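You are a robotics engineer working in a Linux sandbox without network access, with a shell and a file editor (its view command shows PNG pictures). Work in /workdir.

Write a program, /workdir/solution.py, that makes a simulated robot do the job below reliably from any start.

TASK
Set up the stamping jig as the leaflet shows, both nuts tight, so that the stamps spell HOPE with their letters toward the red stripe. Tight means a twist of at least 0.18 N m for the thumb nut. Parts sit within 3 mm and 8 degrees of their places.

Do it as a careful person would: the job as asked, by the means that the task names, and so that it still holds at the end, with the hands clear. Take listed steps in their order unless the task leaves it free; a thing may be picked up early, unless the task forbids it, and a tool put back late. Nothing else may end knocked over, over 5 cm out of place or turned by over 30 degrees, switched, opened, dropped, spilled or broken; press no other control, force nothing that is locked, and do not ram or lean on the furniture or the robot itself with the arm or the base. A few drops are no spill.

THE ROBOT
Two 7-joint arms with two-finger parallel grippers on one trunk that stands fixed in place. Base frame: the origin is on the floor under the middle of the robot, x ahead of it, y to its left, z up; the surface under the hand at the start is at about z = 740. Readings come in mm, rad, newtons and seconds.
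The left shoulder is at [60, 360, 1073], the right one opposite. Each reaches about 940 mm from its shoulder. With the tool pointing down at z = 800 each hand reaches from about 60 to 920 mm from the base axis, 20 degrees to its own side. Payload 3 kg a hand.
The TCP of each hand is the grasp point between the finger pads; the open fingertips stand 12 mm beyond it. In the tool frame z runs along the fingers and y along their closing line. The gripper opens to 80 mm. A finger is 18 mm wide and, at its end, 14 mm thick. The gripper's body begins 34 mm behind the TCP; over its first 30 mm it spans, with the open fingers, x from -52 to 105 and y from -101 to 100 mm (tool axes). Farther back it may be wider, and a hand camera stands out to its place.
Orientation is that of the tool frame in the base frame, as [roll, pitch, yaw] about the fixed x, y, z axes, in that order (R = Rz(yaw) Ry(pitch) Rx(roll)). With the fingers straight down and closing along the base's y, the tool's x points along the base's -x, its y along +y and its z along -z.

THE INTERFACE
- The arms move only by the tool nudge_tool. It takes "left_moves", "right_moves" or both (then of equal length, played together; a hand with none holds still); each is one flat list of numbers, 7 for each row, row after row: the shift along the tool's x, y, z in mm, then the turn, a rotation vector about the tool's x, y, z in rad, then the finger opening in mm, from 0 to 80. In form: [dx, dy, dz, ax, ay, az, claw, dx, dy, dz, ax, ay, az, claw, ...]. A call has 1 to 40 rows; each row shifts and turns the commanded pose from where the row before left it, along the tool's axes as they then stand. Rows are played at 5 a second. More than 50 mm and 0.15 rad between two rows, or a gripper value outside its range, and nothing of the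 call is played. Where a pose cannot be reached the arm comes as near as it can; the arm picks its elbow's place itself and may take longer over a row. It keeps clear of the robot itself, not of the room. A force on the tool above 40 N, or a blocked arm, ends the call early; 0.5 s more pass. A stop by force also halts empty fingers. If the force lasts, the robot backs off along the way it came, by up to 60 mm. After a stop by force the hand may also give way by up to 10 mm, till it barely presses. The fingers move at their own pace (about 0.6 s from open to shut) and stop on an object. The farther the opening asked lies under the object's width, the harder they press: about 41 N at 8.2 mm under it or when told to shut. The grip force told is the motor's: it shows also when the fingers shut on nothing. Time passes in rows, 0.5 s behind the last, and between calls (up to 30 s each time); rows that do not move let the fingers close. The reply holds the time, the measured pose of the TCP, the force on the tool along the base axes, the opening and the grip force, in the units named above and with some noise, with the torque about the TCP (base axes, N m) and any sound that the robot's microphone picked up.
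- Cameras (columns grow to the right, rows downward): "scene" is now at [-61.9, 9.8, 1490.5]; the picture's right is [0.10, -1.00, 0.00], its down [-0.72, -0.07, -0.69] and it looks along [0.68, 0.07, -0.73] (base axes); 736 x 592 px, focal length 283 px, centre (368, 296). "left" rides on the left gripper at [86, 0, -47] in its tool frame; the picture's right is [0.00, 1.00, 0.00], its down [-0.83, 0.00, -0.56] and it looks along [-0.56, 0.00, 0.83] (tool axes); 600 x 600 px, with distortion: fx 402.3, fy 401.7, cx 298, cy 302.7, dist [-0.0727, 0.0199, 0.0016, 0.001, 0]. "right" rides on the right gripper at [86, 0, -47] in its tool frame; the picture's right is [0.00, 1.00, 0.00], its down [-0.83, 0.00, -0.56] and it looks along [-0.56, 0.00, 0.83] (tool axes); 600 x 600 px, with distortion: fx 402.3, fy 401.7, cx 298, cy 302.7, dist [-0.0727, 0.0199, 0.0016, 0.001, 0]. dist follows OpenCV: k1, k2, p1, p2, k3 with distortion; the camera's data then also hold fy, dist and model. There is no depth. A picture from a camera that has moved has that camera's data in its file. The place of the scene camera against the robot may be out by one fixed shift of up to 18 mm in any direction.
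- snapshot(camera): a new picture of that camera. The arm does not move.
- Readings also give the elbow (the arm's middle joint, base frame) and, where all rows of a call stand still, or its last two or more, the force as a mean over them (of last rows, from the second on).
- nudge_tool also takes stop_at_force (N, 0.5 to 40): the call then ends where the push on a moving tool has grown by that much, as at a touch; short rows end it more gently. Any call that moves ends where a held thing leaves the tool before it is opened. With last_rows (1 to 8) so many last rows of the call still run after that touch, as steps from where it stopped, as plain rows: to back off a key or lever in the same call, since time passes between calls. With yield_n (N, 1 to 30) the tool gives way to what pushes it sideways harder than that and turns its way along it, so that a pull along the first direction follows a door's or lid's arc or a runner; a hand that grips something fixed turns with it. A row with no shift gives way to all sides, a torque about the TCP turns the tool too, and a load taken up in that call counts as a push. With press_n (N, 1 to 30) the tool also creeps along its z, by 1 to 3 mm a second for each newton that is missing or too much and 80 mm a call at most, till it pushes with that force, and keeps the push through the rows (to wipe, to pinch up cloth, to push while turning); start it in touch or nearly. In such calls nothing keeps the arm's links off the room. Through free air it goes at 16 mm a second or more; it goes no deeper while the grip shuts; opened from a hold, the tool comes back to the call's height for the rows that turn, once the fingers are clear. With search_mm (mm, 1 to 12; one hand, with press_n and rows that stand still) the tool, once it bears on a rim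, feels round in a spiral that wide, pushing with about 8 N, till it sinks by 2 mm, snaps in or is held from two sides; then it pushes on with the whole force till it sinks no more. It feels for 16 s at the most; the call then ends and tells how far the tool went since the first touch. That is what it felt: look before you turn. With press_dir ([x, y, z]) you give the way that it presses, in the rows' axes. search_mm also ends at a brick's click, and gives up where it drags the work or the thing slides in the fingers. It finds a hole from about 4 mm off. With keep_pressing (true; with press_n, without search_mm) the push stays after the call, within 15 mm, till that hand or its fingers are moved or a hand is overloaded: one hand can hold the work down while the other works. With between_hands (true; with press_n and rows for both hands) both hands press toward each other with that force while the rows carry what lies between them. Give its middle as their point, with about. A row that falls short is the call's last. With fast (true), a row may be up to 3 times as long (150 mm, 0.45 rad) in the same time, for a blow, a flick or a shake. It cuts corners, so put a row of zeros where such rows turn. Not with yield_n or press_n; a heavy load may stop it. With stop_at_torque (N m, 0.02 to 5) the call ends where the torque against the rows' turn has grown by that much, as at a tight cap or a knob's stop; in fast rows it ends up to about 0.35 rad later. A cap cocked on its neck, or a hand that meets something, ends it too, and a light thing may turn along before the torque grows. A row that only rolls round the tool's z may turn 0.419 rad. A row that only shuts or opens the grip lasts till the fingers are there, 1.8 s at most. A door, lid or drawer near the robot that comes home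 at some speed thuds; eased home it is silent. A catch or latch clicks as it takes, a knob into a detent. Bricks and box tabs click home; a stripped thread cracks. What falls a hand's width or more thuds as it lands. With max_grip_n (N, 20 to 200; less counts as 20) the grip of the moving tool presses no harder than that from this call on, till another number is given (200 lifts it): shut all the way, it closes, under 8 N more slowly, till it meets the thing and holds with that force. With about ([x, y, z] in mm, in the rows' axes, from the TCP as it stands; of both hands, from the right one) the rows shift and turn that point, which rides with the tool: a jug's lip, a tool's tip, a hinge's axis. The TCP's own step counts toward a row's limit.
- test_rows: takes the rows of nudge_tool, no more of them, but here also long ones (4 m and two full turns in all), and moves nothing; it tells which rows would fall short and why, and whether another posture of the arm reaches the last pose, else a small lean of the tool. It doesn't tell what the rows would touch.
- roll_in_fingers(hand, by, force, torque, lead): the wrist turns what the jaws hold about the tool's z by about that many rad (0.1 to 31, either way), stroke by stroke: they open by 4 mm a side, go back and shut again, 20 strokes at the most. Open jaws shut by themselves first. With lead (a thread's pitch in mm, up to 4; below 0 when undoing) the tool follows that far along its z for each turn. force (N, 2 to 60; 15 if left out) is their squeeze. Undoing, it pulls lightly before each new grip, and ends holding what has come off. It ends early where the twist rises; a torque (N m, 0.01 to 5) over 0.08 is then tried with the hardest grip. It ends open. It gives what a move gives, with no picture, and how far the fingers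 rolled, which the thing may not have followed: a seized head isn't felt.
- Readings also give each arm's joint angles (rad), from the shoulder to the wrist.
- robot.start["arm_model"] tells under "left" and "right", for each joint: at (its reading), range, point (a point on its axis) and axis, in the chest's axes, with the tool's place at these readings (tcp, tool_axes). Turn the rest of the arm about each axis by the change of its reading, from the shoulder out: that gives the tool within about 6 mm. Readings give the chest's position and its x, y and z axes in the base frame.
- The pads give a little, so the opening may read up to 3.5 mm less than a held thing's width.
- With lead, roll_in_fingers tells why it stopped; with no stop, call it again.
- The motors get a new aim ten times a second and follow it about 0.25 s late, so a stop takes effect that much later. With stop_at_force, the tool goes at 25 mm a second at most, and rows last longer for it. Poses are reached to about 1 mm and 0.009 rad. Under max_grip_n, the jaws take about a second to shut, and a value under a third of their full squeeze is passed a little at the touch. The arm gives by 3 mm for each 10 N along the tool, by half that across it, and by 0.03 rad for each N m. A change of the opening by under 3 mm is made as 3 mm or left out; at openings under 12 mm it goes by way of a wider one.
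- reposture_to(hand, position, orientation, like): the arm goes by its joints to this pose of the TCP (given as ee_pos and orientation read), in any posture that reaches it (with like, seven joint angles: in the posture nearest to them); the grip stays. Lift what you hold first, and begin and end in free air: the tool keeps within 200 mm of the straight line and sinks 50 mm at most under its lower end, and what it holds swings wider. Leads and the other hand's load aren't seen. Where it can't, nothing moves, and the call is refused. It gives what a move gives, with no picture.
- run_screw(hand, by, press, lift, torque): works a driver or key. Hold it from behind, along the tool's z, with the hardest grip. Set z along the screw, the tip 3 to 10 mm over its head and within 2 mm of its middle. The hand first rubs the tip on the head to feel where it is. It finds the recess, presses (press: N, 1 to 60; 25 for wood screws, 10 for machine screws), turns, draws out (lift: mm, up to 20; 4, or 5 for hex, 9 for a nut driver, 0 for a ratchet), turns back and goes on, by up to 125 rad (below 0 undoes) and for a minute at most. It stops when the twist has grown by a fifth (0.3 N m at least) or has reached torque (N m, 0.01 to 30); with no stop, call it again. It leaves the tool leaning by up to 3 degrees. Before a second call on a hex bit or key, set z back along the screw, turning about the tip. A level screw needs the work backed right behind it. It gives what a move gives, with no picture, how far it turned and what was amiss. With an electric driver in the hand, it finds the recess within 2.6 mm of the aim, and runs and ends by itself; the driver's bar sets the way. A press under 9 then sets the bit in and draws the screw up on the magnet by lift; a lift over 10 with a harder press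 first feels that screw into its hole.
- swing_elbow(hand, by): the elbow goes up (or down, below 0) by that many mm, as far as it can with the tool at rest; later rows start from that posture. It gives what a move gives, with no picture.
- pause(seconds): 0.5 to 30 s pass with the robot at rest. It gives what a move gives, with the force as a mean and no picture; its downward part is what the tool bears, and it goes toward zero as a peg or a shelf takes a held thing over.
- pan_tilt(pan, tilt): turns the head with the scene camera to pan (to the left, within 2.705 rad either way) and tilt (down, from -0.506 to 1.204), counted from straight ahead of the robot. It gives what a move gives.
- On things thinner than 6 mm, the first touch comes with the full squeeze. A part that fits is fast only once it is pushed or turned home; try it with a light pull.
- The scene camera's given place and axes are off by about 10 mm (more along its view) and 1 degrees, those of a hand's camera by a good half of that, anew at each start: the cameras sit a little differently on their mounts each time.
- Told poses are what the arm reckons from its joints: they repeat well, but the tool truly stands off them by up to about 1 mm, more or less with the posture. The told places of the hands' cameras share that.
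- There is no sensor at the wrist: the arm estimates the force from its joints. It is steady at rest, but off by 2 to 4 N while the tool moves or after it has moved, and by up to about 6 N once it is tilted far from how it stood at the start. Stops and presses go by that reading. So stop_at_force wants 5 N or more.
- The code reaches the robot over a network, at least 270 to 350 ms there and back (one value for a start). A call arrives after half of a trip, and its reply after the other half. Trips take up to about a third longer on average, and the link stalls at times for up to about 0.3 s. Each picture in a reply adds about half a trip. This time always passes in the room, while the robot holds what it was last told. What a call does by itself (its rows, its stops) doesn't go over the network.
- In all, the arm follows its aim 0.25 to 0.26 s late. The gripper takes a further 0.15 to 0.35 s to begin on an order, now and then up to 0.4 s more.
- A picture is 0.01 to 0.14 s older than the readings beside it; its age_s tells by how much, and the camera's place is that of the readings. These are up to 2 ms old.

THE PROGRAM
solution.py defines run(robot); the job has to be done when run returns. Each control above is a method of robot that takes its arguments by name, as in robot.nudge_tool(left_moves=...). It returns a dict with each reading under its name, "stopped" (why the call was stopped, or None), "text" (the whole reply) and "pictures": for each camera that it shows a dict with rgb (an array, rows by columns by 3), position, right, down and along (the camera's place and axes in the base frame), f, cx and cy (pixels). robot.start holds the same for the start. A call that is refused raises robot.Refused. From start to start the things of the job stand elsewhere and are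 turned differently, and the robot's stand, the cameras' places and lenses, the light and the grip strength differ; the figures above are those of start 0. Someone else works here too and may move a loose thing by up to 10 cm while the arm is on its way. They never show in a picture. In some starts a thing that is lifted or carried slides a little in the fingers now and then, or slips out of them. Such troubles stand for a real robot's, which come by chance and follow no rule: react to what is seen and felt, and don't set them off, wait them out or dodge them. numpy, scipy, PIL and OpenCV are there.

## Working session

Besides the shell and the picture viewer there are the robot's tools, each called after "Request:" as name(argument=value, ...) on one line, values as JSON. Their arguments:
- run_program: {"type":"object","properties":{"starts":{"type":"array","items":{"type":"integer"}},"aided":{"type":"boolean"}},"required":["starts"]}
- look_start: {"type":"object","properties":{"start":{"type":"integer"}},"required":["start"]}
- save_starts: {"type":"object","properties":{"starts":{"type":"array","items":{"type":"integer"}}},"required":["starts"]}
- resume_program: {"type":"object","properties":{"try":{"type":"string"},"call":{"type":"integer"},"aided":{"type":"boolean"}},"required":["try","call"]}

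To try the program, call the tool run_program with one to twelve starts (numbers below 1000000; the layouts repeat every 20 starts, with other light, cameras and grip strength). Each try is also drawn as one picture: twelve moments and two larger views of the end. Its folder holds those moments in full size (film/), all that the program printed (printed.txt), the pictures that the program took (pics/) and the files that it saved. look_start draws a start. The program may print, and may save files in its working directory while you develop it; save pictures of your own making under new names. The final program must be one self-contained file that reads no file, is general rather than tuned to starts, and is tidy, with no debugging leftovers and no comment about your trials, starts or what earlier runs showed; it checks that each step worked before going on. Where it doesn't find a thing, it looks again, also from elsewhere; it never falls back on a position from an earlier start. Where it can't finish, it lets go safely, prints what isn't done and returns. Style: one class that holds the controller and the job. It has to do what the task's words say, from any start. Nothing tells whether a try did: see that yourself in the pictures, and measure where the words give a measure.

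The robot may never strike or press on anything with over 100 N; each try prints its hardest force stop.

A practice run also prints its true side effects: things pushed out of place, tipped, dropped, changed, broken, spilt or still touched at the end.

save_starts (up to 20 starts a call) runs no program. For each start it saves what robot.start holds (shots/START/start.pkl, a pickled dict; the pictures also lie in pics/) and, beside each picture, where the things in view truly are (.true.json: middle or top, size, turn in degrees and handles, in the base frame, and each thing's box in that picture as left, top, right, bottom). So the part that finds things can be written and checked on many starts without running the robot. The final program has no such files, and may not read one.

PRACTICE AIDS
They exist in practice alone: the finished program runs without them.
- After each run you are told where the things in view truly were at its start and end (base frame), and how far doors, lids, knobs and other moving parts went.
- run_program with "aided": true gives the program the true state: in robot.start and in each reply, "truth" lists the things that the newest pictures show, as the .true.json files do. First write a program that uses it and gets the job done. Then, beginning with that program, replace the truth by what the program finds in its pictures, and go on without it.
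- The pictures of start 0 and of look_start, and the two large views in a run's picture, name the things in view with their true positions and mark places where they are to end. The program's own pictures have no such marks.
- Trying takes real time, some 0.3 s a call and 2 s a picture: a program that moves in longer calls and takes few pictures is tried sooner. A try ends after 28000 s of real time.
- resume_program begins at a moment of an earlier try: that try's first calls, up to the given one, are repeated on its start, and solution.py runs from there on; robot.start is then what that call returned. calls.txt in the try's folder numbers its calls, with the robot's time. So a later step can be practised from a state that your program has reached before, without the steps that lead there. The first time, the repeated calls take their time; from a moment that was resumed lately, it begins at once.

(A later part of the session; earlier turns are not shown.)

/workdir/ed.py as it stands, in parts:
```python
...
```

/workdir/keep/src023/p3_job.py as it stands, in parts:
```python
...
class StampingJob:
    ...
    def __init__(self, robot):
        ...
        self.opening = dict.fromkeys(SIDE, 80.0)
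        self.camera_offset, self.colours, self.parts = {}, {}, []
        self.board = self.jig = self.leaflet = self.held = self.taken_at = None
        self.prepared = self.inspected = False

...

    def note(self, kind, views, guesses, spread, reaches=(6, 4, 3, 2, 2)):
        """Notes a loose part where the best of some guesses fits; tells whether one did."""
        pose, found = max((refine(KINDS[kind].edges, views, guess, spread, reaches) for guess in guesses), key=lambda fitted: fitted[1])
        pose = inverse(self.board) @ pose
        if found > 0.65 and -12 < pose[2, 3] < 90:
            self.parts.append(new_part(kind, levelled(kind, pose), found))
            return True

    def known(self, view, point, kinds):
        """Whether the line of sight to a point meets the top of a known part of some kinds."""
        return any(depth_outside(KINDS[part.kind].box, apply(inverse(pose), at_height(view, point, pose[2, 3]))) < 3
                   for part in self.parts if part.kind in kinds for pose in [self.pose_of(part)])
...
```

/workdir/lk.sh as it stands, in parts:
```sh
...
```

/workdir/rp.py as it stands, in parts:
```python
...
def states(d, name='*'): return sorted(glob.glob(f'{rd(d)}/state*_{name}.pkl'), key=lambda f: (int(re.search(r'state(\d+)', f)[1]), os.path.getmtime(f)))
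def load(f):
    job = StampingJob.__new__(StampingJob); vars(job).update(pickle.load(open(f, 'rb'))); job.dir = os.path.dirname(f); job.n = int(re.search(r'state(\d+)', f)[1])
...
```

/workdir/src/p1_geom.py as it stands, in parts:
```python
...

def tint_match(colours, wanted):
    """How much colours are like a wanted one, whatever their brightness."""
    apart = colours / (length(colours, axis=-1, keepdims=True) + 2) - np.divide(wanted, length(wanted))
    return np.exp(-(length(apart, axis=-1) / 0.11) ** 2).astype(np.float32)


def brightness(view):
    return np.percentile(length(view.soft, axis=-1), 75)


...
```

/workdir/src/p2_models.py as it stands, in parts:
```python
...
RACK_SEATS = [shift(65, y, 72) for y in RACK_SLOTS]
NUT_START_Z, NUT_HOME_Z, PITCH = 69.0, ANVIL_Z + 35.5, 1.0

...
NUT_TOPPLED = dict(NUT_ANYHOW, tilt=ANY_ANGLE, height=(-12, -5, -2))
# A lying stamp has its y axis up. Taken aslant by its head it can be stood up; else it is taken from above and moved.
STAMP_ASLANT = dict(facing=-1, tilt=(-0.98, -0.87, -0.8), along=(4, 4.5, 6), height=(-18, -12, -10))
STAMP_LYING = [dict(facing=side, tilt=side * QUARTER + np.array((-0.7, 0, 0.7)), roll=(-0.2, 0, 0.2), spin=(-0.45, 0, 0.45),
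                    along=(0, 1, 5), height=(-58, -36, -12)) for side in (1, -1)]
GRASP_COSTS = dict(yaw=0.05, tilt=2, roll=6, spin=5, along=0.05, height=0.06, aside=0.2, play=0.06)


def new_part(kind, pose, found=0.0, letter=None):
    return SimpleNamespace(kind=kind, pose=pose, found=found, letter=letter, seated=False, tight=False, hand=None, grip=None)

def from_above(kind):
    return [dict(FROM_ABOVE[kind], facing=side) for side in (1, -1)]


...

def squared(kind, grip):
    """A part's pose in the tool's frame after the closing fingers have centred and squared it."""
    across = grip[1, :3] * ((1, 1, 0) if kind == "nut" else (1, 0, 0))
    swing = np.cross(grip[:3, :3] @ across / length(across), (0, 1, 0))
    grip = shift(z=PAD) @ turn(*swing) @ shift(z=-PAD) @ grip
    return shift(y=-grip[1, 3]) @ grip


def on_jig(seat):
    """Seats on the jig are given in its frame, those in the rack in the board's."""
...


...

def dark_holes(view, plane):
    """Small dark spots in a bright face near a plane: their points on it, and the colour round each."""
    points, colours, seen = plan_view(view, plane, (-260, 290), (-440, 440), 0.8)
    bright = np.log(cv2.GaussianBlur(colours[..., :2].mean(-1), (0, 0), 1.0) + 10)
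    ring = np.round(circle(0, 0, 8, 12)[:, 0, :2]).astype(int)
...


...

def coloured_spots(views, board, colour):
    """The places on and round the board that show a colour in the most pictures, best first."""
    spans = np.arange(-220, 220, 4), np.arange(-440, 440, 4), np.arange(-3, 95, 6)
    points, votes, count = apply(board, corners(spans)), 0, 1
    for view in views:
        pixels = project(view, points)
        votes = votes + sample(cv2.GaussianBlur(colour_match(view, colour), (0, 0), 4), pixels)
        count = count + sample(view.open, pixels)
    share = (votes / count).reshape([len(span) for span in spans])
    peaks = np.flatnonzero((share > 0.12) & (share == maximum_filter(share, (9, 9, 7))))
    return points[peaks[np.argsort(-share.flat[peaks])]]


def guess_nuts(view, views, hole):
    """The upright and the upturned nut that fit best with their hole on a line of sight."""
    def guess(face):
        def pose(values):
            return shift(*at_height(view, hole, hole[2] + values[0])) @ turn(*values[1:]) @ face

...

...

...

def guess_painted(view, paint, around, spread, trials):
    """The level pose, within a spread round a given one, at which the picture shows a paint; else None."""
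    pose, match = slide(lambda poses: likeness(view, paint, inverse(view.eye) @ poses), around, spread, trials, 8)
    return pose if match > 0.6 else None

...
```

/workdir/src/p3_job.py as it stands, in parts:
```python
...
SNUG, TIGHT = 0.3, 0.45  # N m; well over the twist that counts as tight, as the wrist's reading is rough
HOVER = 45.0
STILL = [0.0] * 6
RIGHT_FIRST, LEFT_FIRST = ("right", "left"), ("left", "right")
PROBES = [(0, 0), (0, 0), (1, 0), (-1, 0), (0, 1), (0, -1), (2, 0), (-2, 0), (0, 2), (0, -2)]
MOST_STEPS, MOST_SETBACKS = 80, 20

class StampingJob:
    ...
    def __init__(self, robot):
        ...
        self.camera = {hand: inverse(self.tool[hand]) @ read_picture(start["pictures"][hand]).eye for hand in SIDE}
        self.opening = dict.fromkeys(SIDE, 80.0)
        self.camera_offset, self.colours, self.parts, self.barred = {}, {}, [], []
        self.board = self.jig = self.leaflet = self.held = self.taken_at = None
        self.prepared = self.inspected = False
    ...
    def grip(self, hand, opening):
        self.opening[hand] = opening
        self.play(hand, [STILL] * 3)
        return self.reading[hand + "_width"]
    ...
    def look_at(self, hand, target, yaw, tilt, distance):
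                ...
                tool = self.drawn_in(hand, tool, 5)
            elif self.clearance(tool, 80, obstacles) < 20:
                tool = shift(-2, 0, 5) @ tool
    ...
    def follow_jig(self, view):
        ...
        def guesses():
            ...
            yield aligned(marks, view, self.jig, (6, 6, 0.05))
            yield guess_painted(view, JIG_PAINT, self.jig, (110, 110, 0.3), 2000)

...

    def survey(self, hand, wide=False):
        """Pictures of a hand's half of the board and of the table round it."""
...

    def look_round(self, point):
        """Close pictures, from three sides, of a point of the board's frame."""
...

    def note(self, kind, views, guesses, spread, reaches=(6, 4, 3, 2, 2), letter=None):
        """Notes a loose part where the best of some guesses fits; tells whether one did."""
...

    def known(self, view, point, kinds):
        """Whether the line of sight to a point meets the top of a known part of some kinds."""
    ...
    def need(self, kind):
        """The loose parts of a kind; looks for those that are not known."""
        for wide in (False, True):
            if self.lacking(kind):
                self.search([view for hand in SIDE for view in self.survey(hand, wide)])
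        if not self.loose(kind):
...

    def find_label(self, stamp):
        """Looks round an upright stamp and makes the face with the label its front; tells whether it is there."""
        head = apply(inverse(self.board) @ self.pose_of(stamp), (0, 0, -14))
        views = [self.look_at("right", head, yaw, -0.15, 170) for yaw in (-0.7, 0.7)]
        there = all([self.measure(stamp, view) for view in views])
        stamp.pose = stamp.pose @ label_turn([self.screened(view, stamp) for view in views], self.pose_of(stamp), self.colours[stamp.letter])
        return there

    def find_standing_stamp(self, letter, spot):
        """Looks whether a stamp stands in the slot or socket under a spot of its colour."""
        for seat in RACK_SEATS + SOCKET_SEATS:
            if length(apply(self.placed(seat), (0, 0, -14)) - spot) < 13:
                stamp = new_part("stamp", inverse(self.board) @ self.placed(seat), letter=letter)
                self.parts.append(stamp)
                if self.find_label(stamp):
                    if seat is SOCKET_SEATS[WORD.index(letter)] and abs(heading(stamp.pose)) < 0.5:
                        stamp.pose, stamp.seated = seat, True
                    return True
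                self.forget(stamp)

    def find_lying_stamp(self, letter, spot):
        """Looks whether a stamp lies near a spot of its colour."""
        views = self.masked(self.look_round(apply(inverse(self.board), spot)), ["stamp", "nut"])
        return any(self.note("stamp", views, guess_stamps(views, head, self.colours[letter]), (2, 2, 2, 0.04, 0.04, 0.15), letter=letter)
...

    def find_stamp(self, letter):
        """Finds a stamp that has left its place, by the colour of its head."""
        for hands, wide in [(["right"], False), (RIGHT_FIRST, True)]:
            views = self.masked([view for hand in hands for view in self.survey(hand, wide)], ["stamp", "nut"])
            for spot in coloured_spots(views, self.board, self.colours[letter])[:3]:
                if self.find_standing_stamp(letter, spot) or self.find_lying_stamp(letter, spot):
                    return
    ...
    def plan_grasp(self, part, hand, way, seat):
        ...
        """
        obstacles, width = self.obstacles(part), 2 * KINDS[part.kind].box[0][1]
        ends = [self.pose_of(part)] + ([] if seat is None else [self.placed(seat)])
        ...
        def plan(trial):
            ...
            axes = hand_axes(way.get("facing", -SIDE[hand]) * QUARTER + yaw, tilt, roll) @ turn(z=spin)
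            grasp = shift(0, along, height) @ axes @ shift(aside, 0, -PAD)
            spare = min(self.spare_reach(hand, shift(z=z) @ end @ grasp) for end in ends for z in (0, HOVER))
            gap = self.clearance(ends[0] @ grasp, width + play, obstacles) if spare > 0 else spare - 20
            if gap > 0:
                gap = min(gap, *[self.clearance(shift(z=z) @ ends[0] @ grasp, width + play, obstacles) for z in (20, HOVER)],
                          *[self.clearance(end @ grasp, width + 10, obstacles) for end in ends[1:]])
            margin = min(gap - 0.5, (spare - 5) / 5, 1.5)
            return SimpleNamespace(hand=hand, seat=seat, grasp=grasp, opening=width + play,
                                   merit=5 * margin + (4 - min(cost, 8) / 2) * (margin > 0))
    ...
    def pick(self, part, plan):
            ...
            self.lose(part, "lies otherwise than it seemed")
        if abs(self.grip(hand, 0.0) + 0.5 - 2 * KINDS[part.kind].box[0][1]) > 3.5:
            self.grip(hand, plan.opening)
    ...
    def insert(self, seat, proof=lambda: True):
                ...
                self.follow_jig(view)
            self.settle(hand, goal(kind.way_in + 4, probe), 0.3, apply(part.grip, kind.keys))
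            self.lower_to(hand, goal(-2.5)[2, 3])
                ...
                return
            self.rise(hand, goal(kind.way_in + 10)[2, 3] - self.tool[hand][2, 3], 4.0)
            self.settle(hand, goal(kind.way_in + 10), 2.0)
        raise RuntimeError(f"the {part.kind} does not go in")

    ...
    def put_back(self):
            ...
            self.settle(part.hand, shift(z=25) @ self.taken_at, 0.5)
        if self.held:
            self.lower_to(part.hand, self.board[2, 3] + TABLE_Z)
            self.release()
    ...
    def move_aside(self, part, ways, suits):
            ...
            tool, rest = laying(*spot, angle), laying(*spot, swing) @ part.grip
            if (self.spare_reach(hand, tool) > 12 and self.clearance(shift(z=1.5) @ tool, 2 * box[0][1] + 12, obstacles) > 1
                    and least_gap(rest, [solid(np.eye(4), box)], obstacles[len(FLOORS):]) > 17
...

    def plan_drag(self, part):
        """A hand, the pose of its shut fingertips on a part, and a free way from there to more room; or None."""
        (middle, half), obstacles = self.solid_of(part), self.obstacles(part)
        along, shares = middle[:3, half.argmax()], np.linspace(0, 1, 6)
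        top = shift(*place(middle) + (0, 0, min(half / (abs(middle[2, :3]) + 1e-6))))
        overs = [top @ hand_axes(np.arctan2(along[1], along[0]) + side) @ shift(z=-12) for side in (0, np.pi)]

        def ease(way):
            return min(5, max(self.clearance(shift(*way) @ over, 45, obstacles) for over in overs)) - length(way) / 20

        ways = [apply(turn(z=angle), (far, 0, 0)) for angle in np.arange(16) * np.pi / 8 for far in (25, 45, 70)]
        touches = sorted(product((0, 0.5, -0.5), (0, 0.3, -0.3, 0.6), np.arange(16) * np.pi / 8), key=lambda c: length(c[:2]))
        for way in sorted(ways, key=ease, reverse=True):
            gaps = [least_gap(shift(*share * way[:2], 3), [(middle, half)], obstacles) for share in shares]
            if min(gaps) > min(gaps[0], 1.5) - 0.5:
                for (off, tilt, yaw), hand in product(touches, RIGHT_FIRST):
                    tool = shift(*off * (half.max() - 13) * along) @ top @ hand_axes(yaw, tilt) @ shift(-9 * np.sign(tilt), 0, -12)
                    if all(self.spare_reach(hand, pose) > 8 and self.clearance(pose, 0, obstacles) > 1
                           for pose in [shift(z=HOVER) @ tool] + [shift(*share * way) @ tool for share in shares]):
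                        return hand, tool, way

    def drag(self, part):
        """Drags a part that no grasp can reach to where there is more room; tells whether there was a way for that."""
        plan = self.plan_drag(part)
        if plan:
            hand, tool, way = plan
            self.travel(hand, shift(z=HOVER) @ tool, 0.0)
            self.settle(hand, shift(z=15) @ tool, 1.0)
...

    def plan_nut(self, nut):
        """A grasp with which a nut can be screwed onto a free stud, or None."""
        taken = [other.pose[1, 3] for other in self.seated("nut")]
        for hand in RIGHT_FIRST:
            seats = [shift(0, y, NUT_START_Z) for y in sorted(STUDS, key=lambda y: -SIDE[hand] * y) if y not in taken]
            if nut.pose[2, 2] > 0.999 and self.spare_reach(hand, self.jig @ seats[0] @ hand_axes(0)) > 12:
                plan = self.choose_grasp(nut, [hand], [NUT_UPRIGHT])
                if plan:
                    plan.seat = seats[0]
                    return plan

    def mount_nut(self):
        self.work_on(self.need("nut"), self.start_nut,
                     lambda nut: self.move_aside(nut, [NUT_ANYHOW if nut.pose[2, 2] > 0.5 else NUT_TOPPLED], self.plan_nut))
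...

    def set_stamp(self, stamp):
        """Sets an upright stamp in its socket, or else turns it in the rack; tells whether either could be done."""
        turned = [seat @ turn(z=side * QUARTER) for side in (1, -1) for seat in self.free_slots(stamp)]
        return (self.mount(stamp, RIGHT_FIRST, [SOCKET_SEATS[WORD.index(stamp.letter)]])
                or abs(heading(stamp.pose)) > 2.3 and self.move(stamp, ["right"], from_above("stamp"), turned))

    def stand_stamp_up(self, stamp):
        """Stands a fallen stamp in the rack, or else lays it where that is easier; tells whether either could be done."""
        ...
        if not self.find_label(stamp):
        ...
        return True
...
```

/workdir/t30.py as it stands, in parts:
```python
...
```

```bash
cd /workdir && export OMP_NUM_THREADS=1 OPENBLAS_NUM_THREADS=1; n=$(grep -n "> drag" runs/027_start78/log.txt | sed -n 6p | cut -d: -f1); sed -n "$n,$((n+22))p" runs/027_start78/log.txt | sed 's/  */ /g' | cut -c1-170; cat > t31.py <<'EOF'
from rp import *
job=load(states('027_start79','attempt')[-3]); job=load([f for f in states('027_start79','attempt') if int(re.search(r'state(\d+)',f)[1])>=325][0]); print(job.n)
ns=sorted(int(re.search(r'view(\d+)',f)[1]) for f in glob.glob('runs/027_start79/view*.pkl'))
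ns=[n for n in ns if 325<n<388]; print(ns)
views=[getview(job,n) for n in ns[:9]]
print([ (t['centre'],t['tilt'],t['yaw']) for t in views[0].truth if 'green' in t['name']])
m=job.masked(views[:3],['stamp','nut']); print(apply(inverse(job.board),coloured_spots(m,job.board,job.colours['P'])))
sheet([draw(v,scale=1) for v in job.masked(views[:6],['stamp','nut'])],'v/a.png',3,400)
EOF
python t31.py
```

```text
 > drag(stampH<[ 74.6 -55. 5.4] yaw-134.6 lean89.9>) #475
 > plan_drag(stampH<[ 74.6 -55. 5.4] yaw-134.6 lean89.9>) #475
 < plan_drag cpu4.0
 < drag False cpu4.0
 > drag(stampP<[-48.9 15.6 7.1] yaw-99.4 lean87.9>) #475
 > plan_drag(stampP<[-48.9 15.6 7.1] yaw-99.4 lean87.9>) #475
 < plan_drag (right,<[675.7 -69.7 769.7] yaw-0.0 lean17.2>,[-70. 0. 0.]) cpu0.4
 #476 t1493.6 nudge r rows20 p[676.1, -69.5, 814.8] F[1.4, -2.5, 3.0] T[0.13, 0.55, -0.13] w80.0/0.1 q7 0.693 
 #477 t1495.6 nudge r rows3 p[676.1, -69.7, 814.8] F[1.4, -2.4, 3.1] T[0.14, 0.55, -0.15] w0.0/21.8 q7 0.691 
 > settle(right,<[675.7 -69.7 784.7] yaw-0.0 lean17.2>,1.00) #477
 #478 t1497.2 nudge r rows4 p[675.7, -69.9, 784.3] F[1.2, -2.8, 2.1] T[0.01, 0.43, 0.01] w0.0/22.2 q7 0.705 
 < settle cpu0.0
 > lower_to(right,763.66) #478
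 #479 t1499.9 nudge r rows11 {'stop_at_force': 6} p[675.5, -70.0, 770.8] F[0.4, -2.4, 4.5] T[0.12, 0.32, 0.0] w0.0/21.7 q7 0.71 stopped in row 10 (right hand): the force 
 #480 t1501.4 nudge r rows4 {'stop_at_force': 6} p[675.5, -70.1, 770.7] F[0.5, -3.2, 3.7] T[0.24, 0.36, -0.01] w0.0/21.5 q7 0.71 stopped in row 3 (right hand): the force 
 < lower_to 7.04 cpu0.0
 #481 t1502.4 nudge r rows1 p[675.7, -70.0, 770.7] F[-0.2, -3.8, 6.9] T[0.2, 0.35, -0.04] w0.0/22.1 q7 0.712 
 #482 t1507.0 nudge r rows19 {'stop_at_force': 20} p[605.0, -69.7, 769.7] F[1.7, -2.0, 2.5] T[0.1, 0.5, -0.07] w0.0/22.2 q7 0.815 
 #483 t1508.4 nudge r rows3 p[605.3, -69.5, 814.8] F[1.1, -1.9, 2.1] T[-0.01, 0.46, -0.07] w0.0/21.9 q7 0.789 
 < drag True cpu0.5
 < mount_stamp cpu17.4
< attempt True cpu17.4
> attempt #483
325
[328, 330, 332, 334, 336, 338, 340, 342, 344, 346, 348, 350, 353, 355, 357, 359, 361, 363, 365, 367, 369, 372, 374, 376, 378, 380, 382, 384, 386]
[([502.0, -27.0, 754.0], 103, -101.0)]
[]
```

View /workdir/v/a.png

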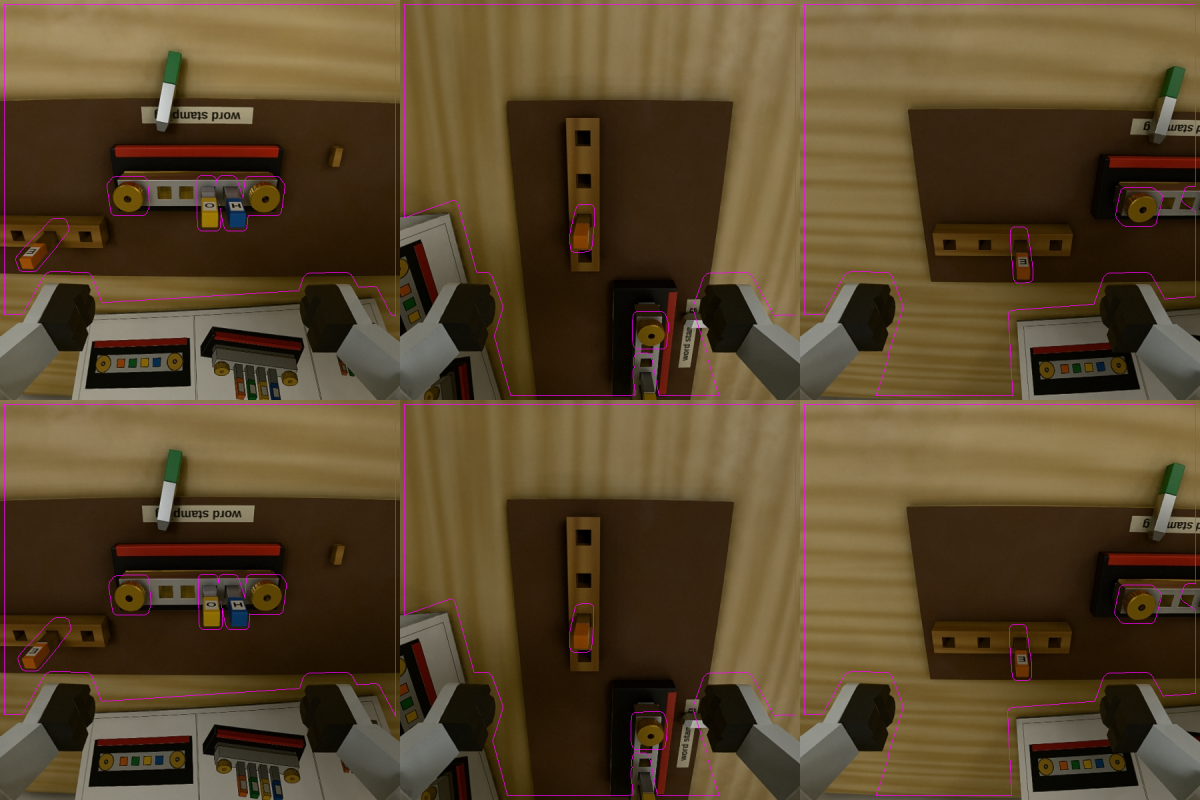

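```bash
cd /workdir && export OMP_NUM_THREADS=1 OPENBLAS_NUM_THREADS=1; cat > t32.py <<'EOF'
# colour of lying stamps' heads against the noted colours
from rp import *
NAME=dict(H='blue',O='yellow',P='green',E='orange')
for d in sorted(glob.glob('runs/02[2367]_start*')):
    st=states(d,'attempt')
    if not st: continue
    job=load(st[-1])
    if not job.colours: continue
    ns=sorted(int(re.search(r'view(\d+)',f)[1]) for f in glob.glob(d+'/view*.pkl')); out={}
    txt=open(d+'/log.txt').read()
    for m in list(re.finditer(r'> find_stamp\((\w)\) #(\d+)',txt))[:8]:
        l,n=m[1],int(m[2]); k=[x for x in ns if x>n][0]; v=getview(job,k)
        t=[t for t in v.truth if NAME[l] in t['name'] and t['tilt']>45]
        if not t: continue
        c=np.array(t[0]['centre']); px=project(v,c[None])[0].astype(int)
        tm=tint_match(v.soft,job.colours[l]); roi=np.zeros_like(tm); roi[max(px[1]-60,0):px[1]+60,max(px[0]-60,0):px[0]+60]=1
        b=cv2.GaussianBlur(tm*roi*(length(v.soft,axis=-1)>25),(0,0),3); i,j=np.unravel_index(b.argmax(),b.shape)
        share=length(v.soft[i,j])/length(job.colours[l])/brightness(v)
        out.setdefault(l,f"{l} t{b.max():.2f} s{share:.2f}")
    if out: print(d[5:],' | '.join(out.values()))
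EOF
python t32.py
```

```text
022_start35 O t0.97 s1.00
023_start41 E t0.97 s1.16
026_start60 O t0.92 s1.67
026_start61 H t0.96 s1.07
027_start64 P t0.91 s0.91
027_start66 P t0.56 s0.87
027_start70 H t0.60 s1.17 | P t0.61 s0.92
027_start72 P t0.48 s0.77
027_start78 H t0.79 s1.42 | P t0.72 s0.95
027_start79 P t0.01 s1.40
```

```bash
cd /workdir && export OMP_NUM_THREADS=1 OPENBLAS_NUM_THREADS=1; cat > t33.py <<'EOF'
from rp import *
ims=[]
for d in sorted(glob.glob('runs/027_start*')):
    job=load(states(d,'attempt')[-1])
    print(d[-2:],*[f"{l}{(c/length(c)).round(2)}{length(c):.2f}" for l,c in sorted(job.colours.items())])
job=load([f for f in states('027_start79','attempt') if int(re.search(r'state(\d+)',f)[1])>=325][0]); v=getview(job,328)
c=v.soft[100,258]; print(c,c/length(c),brightness(v))
EOF
python t33.py
```

```text
61 E[0.89 0.45 0.06]0.85 H[0.15 0.5  0.85]0.57 O[0.79 0.61 0.05]0.94 P[0.26 0.92 0.29]0.46
63 E[0.9  0.44 0.06]0.63 H[0.17 0.49 0.86]0.42 O[0.79 0.61 0.05]0.72 P[0.31 0.89 0.33]0.42
64 E[0.89 0.45 0.08]0.70 H[0.13 0.48 0.87]0.55 O[0.79 0.61 0.07]0.82 P[0.25 0.86 0.45]0.49
66 E[0.9  0.43 0.05]0.74 H[0.2  0.52 0.83]0.47 O[0.81 0.59 0.05]0.81 P[0.35 0.88 0.31]0.46
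69 E[0.9  0.43 0.03]0.90 H[0.09 0.48 0.87]0.58 O[0.8  0.6  0.02]1.02 P[0.2  0.95 0.26]0.46
70 E[0.88 0.47 0.11]0.56 H[0.15 0.49 0.86]0.45 O[0.77 0.63 0.09]0.62 P[0.28 0.84 0.48]0.48
72 E[0.9  0.43 0.06]0.69 H[0.18 0.51 0.84]0.47 O[0.81 0.59 0.04]0.76 P[0.32 0.89 0.34]0.45
73 E[0.89 0.44 0.05]0.81 H[0.09 0.47 0.88]0.57 O[0.79 0.61 0.04]0.95 P[0.2  0.89 0.4 ]0.47
75 E[0.9  0.44 0.06]0.60 H[0.17 0.51 0.84]0.40 O[0.8  0.6  0.05]0.66 P[0.29 0.89 0.36]0.41
76 E[0.9  0.42 0.03]0.66 H[0.15 0.51 0.85]0.37 O[0.81 0.58 0.03]0.75 P[0.33 0.92 0.22]0.40
78 E[0.9  0.44 0.05]0.68 H[0.17 0.5  0.85]0.45 O[0.8  0.6  0.03]0.74 P[0.31 0.88 0.36]0.46
79 E[0.9  0.43 0.03]0.69 H[0.09 0.49 0.87]0.46 O[0.8  0.6  0.02]0.74 P[0.21 0.94 0.27]0.43
[45.3  98.17 52.71] [0.38 0.82 0.44] 196.03598
```

```bash
cd /workdir && export OMP_NUM_THREADS=1 OPENBLAS_NUM_THREADS=1; sh lk.sh 027_start61 120 520 | head -24; cat > t34.py <<'EOF'
from rp import *
job=load(states('027_start63','follow_jig')[-1]); v=getview(job)
print(place(job.jig), [t['centre'] for t in v.truth if 'jig' in t['name']])
top=job.seated('guide')[0]; sv=job.screened(v,top)
pose,m=slide(lambda poses: likeness(sv, JIG_PAINT, inverse(sv.eye) @ poses), job.jig,(110,110,.3),2000,8); print(place(pose),m)
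ims=[draw(sv,[(STRIPE,job.jig),(STRIPE,pose)],scale=1)]
# truth of the nut in 61
for f in sorted(glob.glob('runs/027_start61/view*.pkl'),key=lambda f:int(re.search(r'view(\d+)',f)[1])):
    n=int(re.search(r'view(\d+)',f)[1])
    if 125<n<230: print(n,[(t['centre'],t['tilt']) for t in pickle.load(open(f,'rb'))['truth'] if 'nut' in t['name']],end='; ') if n%3==0 else 0
sheet(ims,'v/a.png',1,500)
EOF
python t34.py | sed 's/\.0//g' | cut -c1-1800
```

```text
 > insert(<[0 -60 69] yaw-84>,.) #128
DROP nut 12
 ! insert: the nut slipped out of the fingers
 < find_loose nut<[-7 -22 50] yaw179 lean1>0.85 nut<[108 -197 15]>0.91 
 < find_loose nut<[108 -197 15]>0.93 nut<[-7 -23 50] yaw179 lean1>0.85 
 > pick(nut<[108 -197 15]>,r o40 m10]) #151
 > insert(<[0 -60 69] yaw89>,.) #160
 > pick(nut<[-7 -23 50] yaw179 lean1>,r o39 m9]) #190
 ! pick: the nut is not where it was
 ! move_aside: the nut is not where it was
 < find_loose 
 < find_loose 
 ! need: no nut is in sight
 < find_loose nut<[54 -220 -8] yaw85 lean60>0.69 
 < find_loose nut<[54 -139 -8] yaw85 lean64>0.69 
 < plan_drag 
 < find_loose 
 < find_loose 
 ! need: no nut is in sight
 < find_loose nut<[54 -221 -7] yaw84 lean61>0.71 
 < find_loose nut<[54 -221 -8] yaw83 lean65>0.67 
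 < plan_drag 
 < find_loose nut<[55 -222 -8] yaw84 lean61>0.69 
 < find_loose 
[638.13  48.67 748.71] [[673, 53, 777], [914, 103, 873]]
[673.5   56.48 748.71] 0.5440749675889177
138 [([696, -147, 756], 0), ([580, 27, 805], 180)]; 141 [([696, -147, 756], 0), ([580, 27, 805], 180)]; 147 [([696, -147, 756], 0), ([580, 27, 805], 180)]; 162 [([588, -9, 823], 0), ([580, 27, 805], 180)]; 183 []; 201 []; 204 []; 213 []; 219 []; 225 []; 
```

```bash
cd /workdir && cp -r src keep/src027 && sed -n 1,94p src/p1_geom.py | grep -n -A12 "def hand_axes\|def lean\|def heading\|def solid\|def depth_outside" | cut -d- -f2- | grep -v "^$" | head -50; grep -h "< check_grip" runs/02[23]*/log.txt | grep "lean" | awk '{for(i=1;i<=NF;i++) if($i=="pitch") print int(sqrt($(i+1)^2)/5)*5}' | sort -n | uniq -c | tr '\n' ' '
```

```text
54:def heading(pose):
    return np.arctan2(-pose[0, 1], pose[1, 1])
58:def lean(pose):
    return np.arccos(min(1.0, abs(pose[2, 2])))
def wrap(angle):
    return (angle + np.pi) % (2 * np.pi) - np.pi
66:def hand_axes(yaw, tilt=0.0, roll=0.0):
    """Fingers down; at yaw 0 the camera is on the robot's side, and a tilt raises the camera."""
    return turn(z=yaw) @ turn(y=tilt) @ turn(x=roll) @ turn(y=np.pi)
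def corners(box):
    return np.array(list(product(*box)), float)
75:def depth_outside(box, points):
    """Distance of points from a box, below zero inside it."""
    low, high = np.transpose(box)
    out = np.maximum(low - points, points - high)
    return length(np.maximum(out, 0), axis=-1) + np.minimum(out.max(-1), 0)
WIRE = np.array([point for point in corners([np.linspace(-1, 1, 21)] * 3) if (abs(point) == 1).sum() > 1])
85:def solid(pose, box):
    """A box as the pose of its middle and its half sizes."""
    return pose @ shift(*np.mean(box, 1)), np.ptp(box, axis=1) / 2
def least_gap(pose, movers, obstacles):
    """The least distance, up to 50, between solids that ride on a pose and fixed ones."""
    (poses, halves), (others, sizes) = (map(np.array, zip(*group)) for group in (movers, obstacles))
    between = (inverse(others) @ pose)[:, None] @ poses
    spans = (abs(between[..., :3, :3]) @ halves[..., None])[..., 0] + sizes[:, None]
    456 0      10 5       6 10       4 15       3 20       6 25       1 40       1 50       1 60 
```

```bash
cd /workdir && for f in runs/02[23]*/log.txt; do awk -v f=$f '/> (pick|insert)/{match($0,/(pick|insert)\([a-z]*/); s=substr($0,RSTART,RLENGTH); if (s ~ /^pick/) {k=s; ph="p"} else ph="i"} /< check_grip/{for(i=1;i<=NF;i++) if($i=="pitch" && ($(i+1)>9 || $(i+1)<-9) && k ~ /nut/) printf "%s %s %s; ", substr(f,6,11), ph, $(i+1)}' $f; done; echo
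python - <<'EOF'
from ed import *
# colour
between(P1, "def tint_match", "def brightness", '''def tint_match(colours, wanted):
    """How much colours are like a wanted one, whatever their brightness; green and blue may also be paled by glare."""
    tints, wanted = colours / (length(colours, axis=-1, keepdims=True) + 2), np.divide(wanted, length(wanted))
    shades = [wanted + glare for glare in ((-0.1, 0.0, 0.13, 0.3) if wanted[0] < 0.5 else (0.0,))]
    apart = np.min([length(tints - shade / length(shade), axis=-1) for shade in shades], axis=0)
    return np.exp(-(apart / 0.11) ** 2).astype(np.float32)


''')
# grasps on any pair of faces
between(P2, "def squared", "def on_jig", '''def squared(kind, grip):
    """A part's pose in the tool's frame after the closing fingers have centred and squared it."""
    across = grip[1, :3] * ((1, 1, 0) if kind == "nut" else abs(grip[1, :3]) == abs(grip[1, :3]).max())
    swing = np.cross(grip[:3, :3] @ across / length(across), (0, 1, 0))
    grip = shift(z=PAD) @ turn(*swing) @ shift(z=-PAD) @ grip
    return shift(y=-apply(grip, np.mean(KINDS[kind].box, 1))[1]) @ grip


''')
sub(P2, '''def from_above(kind):
    return [dict(FROM_ABOVE[kind], facing=side) for side in (1, -1)]''', '''def from_above(kind, facings=(1, -1)):
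    return [dict(FROM_ABOVE[kind], facing=facing) for facing in facings]''')
between(P2, "# A lying stamp has its y axis up.", "GRASP_COSTS = dict", '''# A lying stamp has its y axis up. Taken aslant by its head it can be stood up;
# else it is taken from above, by its sides or by its ends, and moved.
STAMP_ASLANT = dict(facing=-1, tilt=(-0.98, -0.87, -0.8), along=(4, 4.5, 6), height=(-18, -12, -10))
STAMP_LYING = [dict(facing=side, tilt=side * QUARTER + np.array((-0.7, 0, 0.7)), roll=(-0.2, 0, 0.2), spin=(-0.45, 0, 0.45),
                    along=(0, 1, 5), height=(-58, -36, -12)) for side in (1, -1)]
STAMP_LYING += [dict(facing=1, tilt=[QUARTER] * 3, roll=(-0.7, 0, 0.7), spin=[side * QUARTER] * 3, aside=(-6, 0, 6),
                     along=(0, 1, 4), height=[-36] * 3) for side in (1, -1)]
''')
sub(P2, "def guess_painted(view, paint, around, spread, trials):", "def guess_painted(view, paint, around, spread, trials, least=0.6):")
sub(P2, "return pose if match > 0.6 else None", "return pose if match > least else None")
sub(P3, "yield guess_painted(view, JIG_PAINT, self.jig, (110, 110, 0.3), 2000)", "yield guess_painted(view, JIG_PAINT, self.jig, (110, 110, 0.3), 2000, 0.3)")
sub(P3, "obstacles, width = self.obstacles(part), 2 * KINDS[part.kind].box[0][1]", "obstacles, sizes = self.obstacles(part), np.ptp(KINDS[part.kind].box, axis=1)")
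sub(P3, '''            grasp = shift(0, along, height) @ axes @ shift(aside, 0, -PAD)
''', '''            grasp, width = shift(0, along, height) @ axes @ shift(aside, 0, -PAD), sizes[abs(axes[:3, 1]).argmax()]
            opening = min(width + play, OPEN)
''')
sub(P3, "gap = self.clearance(ends[0] @ grasp, width + play, obstacles)", "gap = self.clearance(ends[0] @ grasp, opening, obstacles)")
sub(P3, "@ ends[0] @ grasp, width + play, obstacles)", "@ ends[0] @ grasp, opening, obstacles)")
sub(P3, "grasp=grasp, opening=width + play,", "grasp=grasp, width=width, opening=opening,")
sub(P3, "+ 0.5 - 2 * KINDS[part.kind].box[0][1]) > 3.5", "+ 0.5 - plan.width) > 3.5")
sub(P3, "@ tool, 2 * box[0][1] + 12, obstacles) > 1", "@ tool, plan.width + 12, obstacles) > 1")
sub(P3, "        self.opening[hand] = opening\n", "        self.opening[hand] = min(opening, OPEN)\n")
sub(P3, "HOVER = 45.0\n", "HOVER, OPEN = 45.0, 80.0\n")
s=open(P3).read(); s=s.replace("dict.fromkeys(SIDE, 80.0)","dict.fromkeys(SIDE, OPEN)").replace(", 80.0)",", OPEN)").replace("self.clearance(tool, 80, obstacles)","self.clearance(tool, OPEN, obstacles)").replace("45.0, OPEN)","45.0, 80.0)"); open(P3,'w').write(s)
# stamps
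between(P3, "    def set_stamp", "    def stand_stamp_up", '''    def set_stamp(self, stamp):
        """Sets an upright stamp in its socket, or else turns it in the rack; tells whether either could be done."""
        turned = [seat @ turn(z=angle) for angle in (0, QUARTER, -QUARTER) for seat in self.free_slots(stamp)
                  if abs(angle) < abs(heading(stamp.pose)) - 0.6]
        return (self.mount(stamp, RIGHT_FIRST, [SOCKET_SEATS[WORD.index(stamp.letter)]])
                or self.move(stamp, ["right"], from_above("stamp", (1, -1, 0, 2)), turned))

''')
between(P3, "    def find_lying_stamp", "    def find_stamp", '''    def find_fallen_stamp(self, letter, spot):
        """Looks whether a stamp lies near a spot of its colour, or has come to stand there on its tip."""
        views = self.masked(self.look_round(apply(inverse(self.board), spot)), ["stamp", "nut"])
        for head in coloured_spots(views, self.board, self.colours[letter])[:2]:
            stamp = self.note("stamp", views, guess_stamps(views, head, self.colours[letter]), (2, 2, 2, 0.04, 0.04, 0.15))
            if stamp:
                stamp.letter = letter
                return lean(stamp.pose) > 0.5 or self.find_label(stamp)

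''')
sub(P3, "self.find_lying_stamp(letter, spot)", "self.find_fallen_stamp(letter, spot)")
between(P3, "    def note(", "    def known(", '''    def note(self, kind, views, guesses, spread, reaches=(6, 4, 3, 2, 2)):
        """Notes a loose part where the best of some guesses fits, and returns it; else None."""
        fits = [refine(edges_of(new_part(kind, guess)), views, guess, spread, reaches) for guess in guesses]
        pose, found = max(fits, key=lambda fitted: fitted[1])
        pose = inverse(self.board) @ pose
        middle = apply(pose, np.mean(KINDS[kind].box, 1))
        if found > 0.65 and middle[2] < 100 and all(depth_outside(box, middle) > -2 for box in FLOORS + BOARD_FITTINGS):
            self.parts.append(new_part(kind, levelled(kind, pose), found))
            return self.parts[-1]

''')
between(P3, "    def find_label(", "    def find_fallen_stamp", '''    def find_label(self, stamp):
        """Looks round an upright stamp and makes the face with the label its front; forgets it if it is not there."""
        head = apply(inverse(self.board) @ self.pose_of(stamp), (0, 0, -14))
        views = [self.look_at("right", head, yaw, -0.15, 170) for yaw in (-0.7, 0.7)]
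        if not all(self.measure(stamp, view) for view in views):
            self.forget(stamp)
            return False
        views = [self.screened(view, stamp) for view in views]
        stamp.pose = stamp.pose @ label_turn(views, self.pose_of(stamp), self.colours[stamp.letter])
        return True

    def find_standing_stamp(self, letter, spot):
        """Looks whether a stamp stands in the slot or socket under a spot of its colour."""
        for seat in RACK_SEATS + SOCKET_SEATS:
            if length(apply(self.placed(seat), (0, 0, -14)) - spot) < 13:
                stamp = new_part("stamp", inverse(self.board) @ self.placed(seat), letter=letter)
                self.parts.append(stamp)
                if self.find_label(stamp):
                    if seat is SOCKET_SEATS[WORD.index(letter)] and abs(heading(stamp.pose)) < 0.5:
                        stamp.pose, stamp.seated = seat, True
                    return True

''')
sub(P3, '''            self.lose(stamp, "has not stayed in the rack")''', '''            raise RuntimeError("the stamp has not stayed in the rack")''')
# drag
between(P3, "    def plan_drag", "    def drag(", '''    def plan_drag(self, part):
        """A hand, the pose of its shut fingertips on a part, and a free way from there to more room; or None."""
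        (middle, half), obstacles = self.solid_of(part), self.obstacles(part)
        along, shares = middle[:3, half.argmax()], np.linspace(0, 1, 6)
        top = shift(*place(middle) + (0, 0, min(half / (abs(middle[2, :3]) + 1e-6))))
        overs = [top @ hand_axes(np.arctan2(along[1], along[0]) + side) @ shift(z=-12) for side in (0, np.pi)]

        def ease(way):
            tried = sum(length(place(middle) + way - goal) < 20 for goal in self.dragged_to)
            return min(5, max(self.clearance(shift(*way) @ over, 45, obstacles) for over in overs)) - length(way) / 20 - 5 * tried

        ways = [apply(turn(z=angle), (far, 0, 0)) for angle in np.arange(16) * np.pi / 8 for far in (25, 45, 70)]
        touches = [shift(*off * (half.max() - 13) * along) @ top @ hand_axes(yaw, tilt) @ shift(edge_at, 0, -12)
                   for off, (tilt, edge_at), yaw in product((0, 0.5, -0.5), FINGERTIP_TOUCHES, np.arange(16) * np.pi / 8)]
        for way in sorted(ways, key=ease, reverse=True):
            gaps = [least_gap(shift(*share * way[:2], 3), [(middle, half)], obstacles) for share in shares]
            if min(gaps) > min(gaps[0], 1.5) - 0.5:
                for tool, hand in product(touches, RIGHT_FIRST):
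                    if all(self.spare_reach(hand, pose) > 8 and self.clearance(pose, 0, obstacles) > 1
                           for pose in [shift(*share * way) @ tool for share in shares] + [shift(z=HOVER) @ tool]):
                        return hand, tool, way

''')
sub(P2, "GRASP_COSTS = dict", '''# Shut fingertips touch a part flat or with their lower edge: the hand's tilt, and its shift across the fingers.
FINGERTIP_TOUCHES = [(0, 0), (0, 6), (0, -6), (0.3, 9), (-0.3, -9), (0.6, 9)]
GRASP_COSTS = dict''')
sub(P3, '''        plan = self.plan_drag(part)
        if plan:
            hand, tool, way = plan
''', '''        plan = None if part.kind == "stamp" and lean(part.pose) < 0.5 else self.plan_drag(part)
        if plan:
            hand, tool, way = plan
            self.dragged_to.append(place(self.solid_of(part)[0]) + way)
''')
sub(P3, "self.parts, self.barred = {}, {}, [], []\n", "self.parts = {}, {}, []\n        self.barred, self.dragged_to = [], []\n")
# nuts
between(P3, "    def plan_nut", "    def mount_nut", '''    def plan_nut(self, nut):
        """A grasp with which a nut can be screwed onto a stud that has room round it for the fingers, or None."""
        others = [place(self.pose_of(part)) for part in self.parts if part.kind == "nut" and part is not nut and part is not self.held]
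        free = [seat for seat in NUT_SEATS if all(length(place(self.placed(seat)) - other) > 70 for other in others)]
        for hand in RIGHT_FIRST if free and nut.pose[2, 2] > 0.999 else ():
            seat = max(free, key=lambda seat: SIDE[hand] * seat[1, 3])
            if self.spare_reach(hand, self.placed(seat) @ hand_axes(0)) > 12:
                plan = self.choose_grasp(nut, [hand], [NUT_UPRIGHT])
                if plan:
                    plan.seat = seat
                    return plan

''')
sub(P2, "NUT_START_Z, NUT_HOME_Z, PITCH = 69.0, ANVIL_Z + 35.5, 1.0", "NUT_SEATS = [shift(0, y, STUD_Z + 12) for y in STUDS]\nNUT_HOME_Z, PITCH = ANVIL_Z + 35.5, 1.0")
sub(P3, '''            self.settle(hand, goal(kind.way_in + 4, probe), 0.3,''', '''            if (part.kind == "nut" and lean(part.grip) > 0.3
                    or self.clearance(goal(0), self.reading[hand + "_width"], self.obstacles()) < -2):
                raise RuntimeError(f"the {part.kind} has slid too far in the fingers")
            self.settle(hand, goal(kind.way_in + 4, probe), 0.3,''')
sub(P3, '''            self.rise(hand, goal(kind.way_in + 10)[2, 3] - self.tool[hand][2, 3], 4.0)
            self.settle(hand, goal(kind.way_in + 10), 2.0)
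''', '''            self.rise(hand, kind.way_in + 10 - high.min(), 4.0)
''')
between(P3, "        setbacks = 0\n", "            if self.held:\n                self.attempt(self.put_back)", '''        setbacks = 0
        for _ in range(MOST_STEPS):
            if not self.left_to_do() or setbacks >= MOST_SETBACKS_IN_A_ROW:
                break
            setbacks += 1
            if self.attempt(self.left_to_do()[0][1]):
                setbacks, self.barred = 0, []
''')
sub(P3, "MOST_STEPS, MOST_SETBACKS = 80, 20", "MOST_STEPS, MOST_SETBACKS_IN_A_ROW = 80, 8")
EOF
grep -n "NUT_START_Z\|find_lying_stamp\|MOST_SETBACKS\b" src/*.py *.py | grep -v "^solution\|^e[0-9]" | cut -c1-120
```

```text
022_start24 p 63.5; 022_start30 p 24.1; 022_start30 p 12.7; 022_start30 p 19.2; 022_start32 p 27.0; 022_start38 p 9.6; 022_start38 p 17.7; 023_start48 p 40.0; 023_start49 p -18.4; 023_start57 p 15.5; 
```

```bash
cd /workdir && python - <<'EOF'
from ed import *
sub(P3, "self.rise(hand, kind.way_in + 10 - high.min(), 4.0)", "self.rise(hand, max(5, kind.way_in + 10 - high.min()), 4.0)")
between(P2, "def dark_holes", "    bright = np.log", '''def looked_at(view, plane):
    """The point of a level plane, in its own frame, that lies in the middle of a picture."""
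    return apply(inverse(plane), at_height(view, apply(view.eye, (0, 0, 1)), plane[2, 3]))


def dark_holes(view, plane):
    """Small dark spots in a bright face near a plane: their points on it, and the colour round each."""
    points, colours, seen = plan_view(view, plane @ shift(*looked_at(view, plane)), (-300, 300), (-300, 300), 0.8)
''')
between(P2, "def coloured_spots", "def guess_nuts", '''def coloured_spots(views, board, colour):
    """The places on and round the board that show a colour in the most pictures, best first."""
    middles = np.array([looked_at(view, board) for view in views])
    x, y = (np.arange(middles[:, axis].min() - 230, middles[:, axis].max() + 230, 4) for axis in (0, 1))
    layers = np.array([apply(board, corners([x, y, [z]])) for z in range(-3, 95, 6)])
    votes, count = np.zeros(layers.shape[:2]), np.ones(layers.shape[:2])
    for view in views:
        match = cv2.GaussianBlur(colour_match(view, colour), (0, 0), 4)
        for level, points in enumerate(layers):
            pixels = project(view, points)
            votes[level] += sample(match, pixels)
            count[level] += sample(view.open, pixels)
    share = (votes / count).reshape(-1, len(x), len(y))
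    peaks = np.flatnonzero((share > 0.12) & (share == maximum_filter(share, (7, 9, 9))))
    return layers.reshape(-1, 3)[peaks[np.argsort(-share.flat[peaks])]]


''')
between(P3, "    def survey(", "    def look_round", '''    def survey(self, hand, breadth=0):
        """Pictures of a hand's half of the board and, with more breadth, of the table round it."""
        side, views = SIDE[hand], [self.look_at(hand, (30, 0, 0), 0, 0.15, 300)]
        self.attempt(lambda: self.follow_jig(views[0]))
        return views + [self.look_at(hand, (x, side * y, 0), side * yaw, tilt, distance)
                        for looks in SURVEY_LOOKS[:breadth + 1] for x, y, yaw, tilt, distance in looks]

''')
sub(P3, "MOST_STEPS, MOST_SETBACKS_IN_A_ROW", '''# The left hand's looks at the board, by breadth of search: x, y, yaw, tilt, distance. The right hand's are mirrored.
SURVEY_LOOKS = [[(50, 180, -QUARTER, 0.3, 280), (20, 190, 0, 0.15, 300)],
                [(-90, 100, 0, 0.3, 280), (0, 320, 0, 0.2, 300), (110, 120, -2.2, 0.2, 240), (100, 200, -0.7, 0.1, 220),
                 (70, 0, -QUARTER, 0.3, 240), (20, -120, -0.6, 0.1, 280)],
                [(-30, 560, 0, 0.3, 300), (-220, 400, 0, 0.4, 300), (-220, 130, 0, 0.4, 300)]]
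MOST_STEPS, MOST_SETBACKS_IN_A_ROW''')
sub(P3, '''        for wide in (False, True):
            if self.lacking(kind):
                self.search([view for hand in SIDE for view in self.survey(hand, wide)])''', '''        for breadth in range(len(SURVEY_LOOKS)):
            if self.lacking(kind):
                self.search([view for hand in SIDE for view in self.survey(hand, breadth)])''')
sub(P3, '''        for hands, wide in [(["right"], False), (RIGHT_FIRST, True)]:
            views = self.masked([view for hand in hands for view in self.survey(hand, wide)], ["stamp", "nut"])''', '''        for breadth, hands in enumerate([["right"], RIGHT_FIRST]):
            views = self.masked([view for hand in hands for view in self.survey(hand, breadth)], ["stamp", "nut"])''')
EOF
export OMP_NUM_THREADS=1 OPENBLAS_NUM_THREADS=1; sed -i 's/^sheet.*//' t30.py; sed -i 's/^t=time.time(); job.find_loose(views)/import cProfile,pstats; t=time.time(); pr=cProfile.Profile(); pr.runcall(job.find_loose,views); pstats.Stats(pr).sort_stats("cumtime").print_stats("find_|guess_|dark_|note|known",8)/' t30.py; timeout 500 python t30.py | cut -c1-200 | grep -v "^$"; sed -i 's/^def load(f):/def load(f):\n    job = _load(f); vars(job).setdefault("barred", []); vars(job).setdefault("dragged_to", []); return job\ndef _load(f):/' rp.py
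```

```text
base 80
18 265
         13985561 function calls (13985559 primitive calls) in 212.169 seconds
   Ordered by: cumulative time
   List reduced from 264 to 9 due to restriction <'find_|guess_|dark_|note|known'>
   List reduced from 9 to 8 due to restriction <8>
   ncalls  tottime  percall  cumtime  percall filename:lineno(function)
        1    0.033    0.033  212.169  212.169 job:1017(find_loose)
        1    0.002    0.002  195.560  195.560 job:1002(find_nuts)
       35    0.001    0.000  168.419    4.812 job:533(guess_nuts)
       40    0.002    0.000   30.661    0.767 job:972(note)
        1    0.001    0.001   12.344   12.344 job:987(find_bars)
       24    0.001    0.000    8.244    0.344 job:504(guess_bar)
     2615    1.744    0.001    7.183    0.003 job:225(find_edges)
       18    0.153    0.009    4.193    0.233 job:488(dark_holes)
212.17099857330322 370 [('stamp', array([  64.48, -124.88,   72.07]), np.float64(0.6651902770996094)), ('stamp', array([  64.71, -165.34,   71.95]), np.float64(0.744080662727356)), ('stamp', array([  
```

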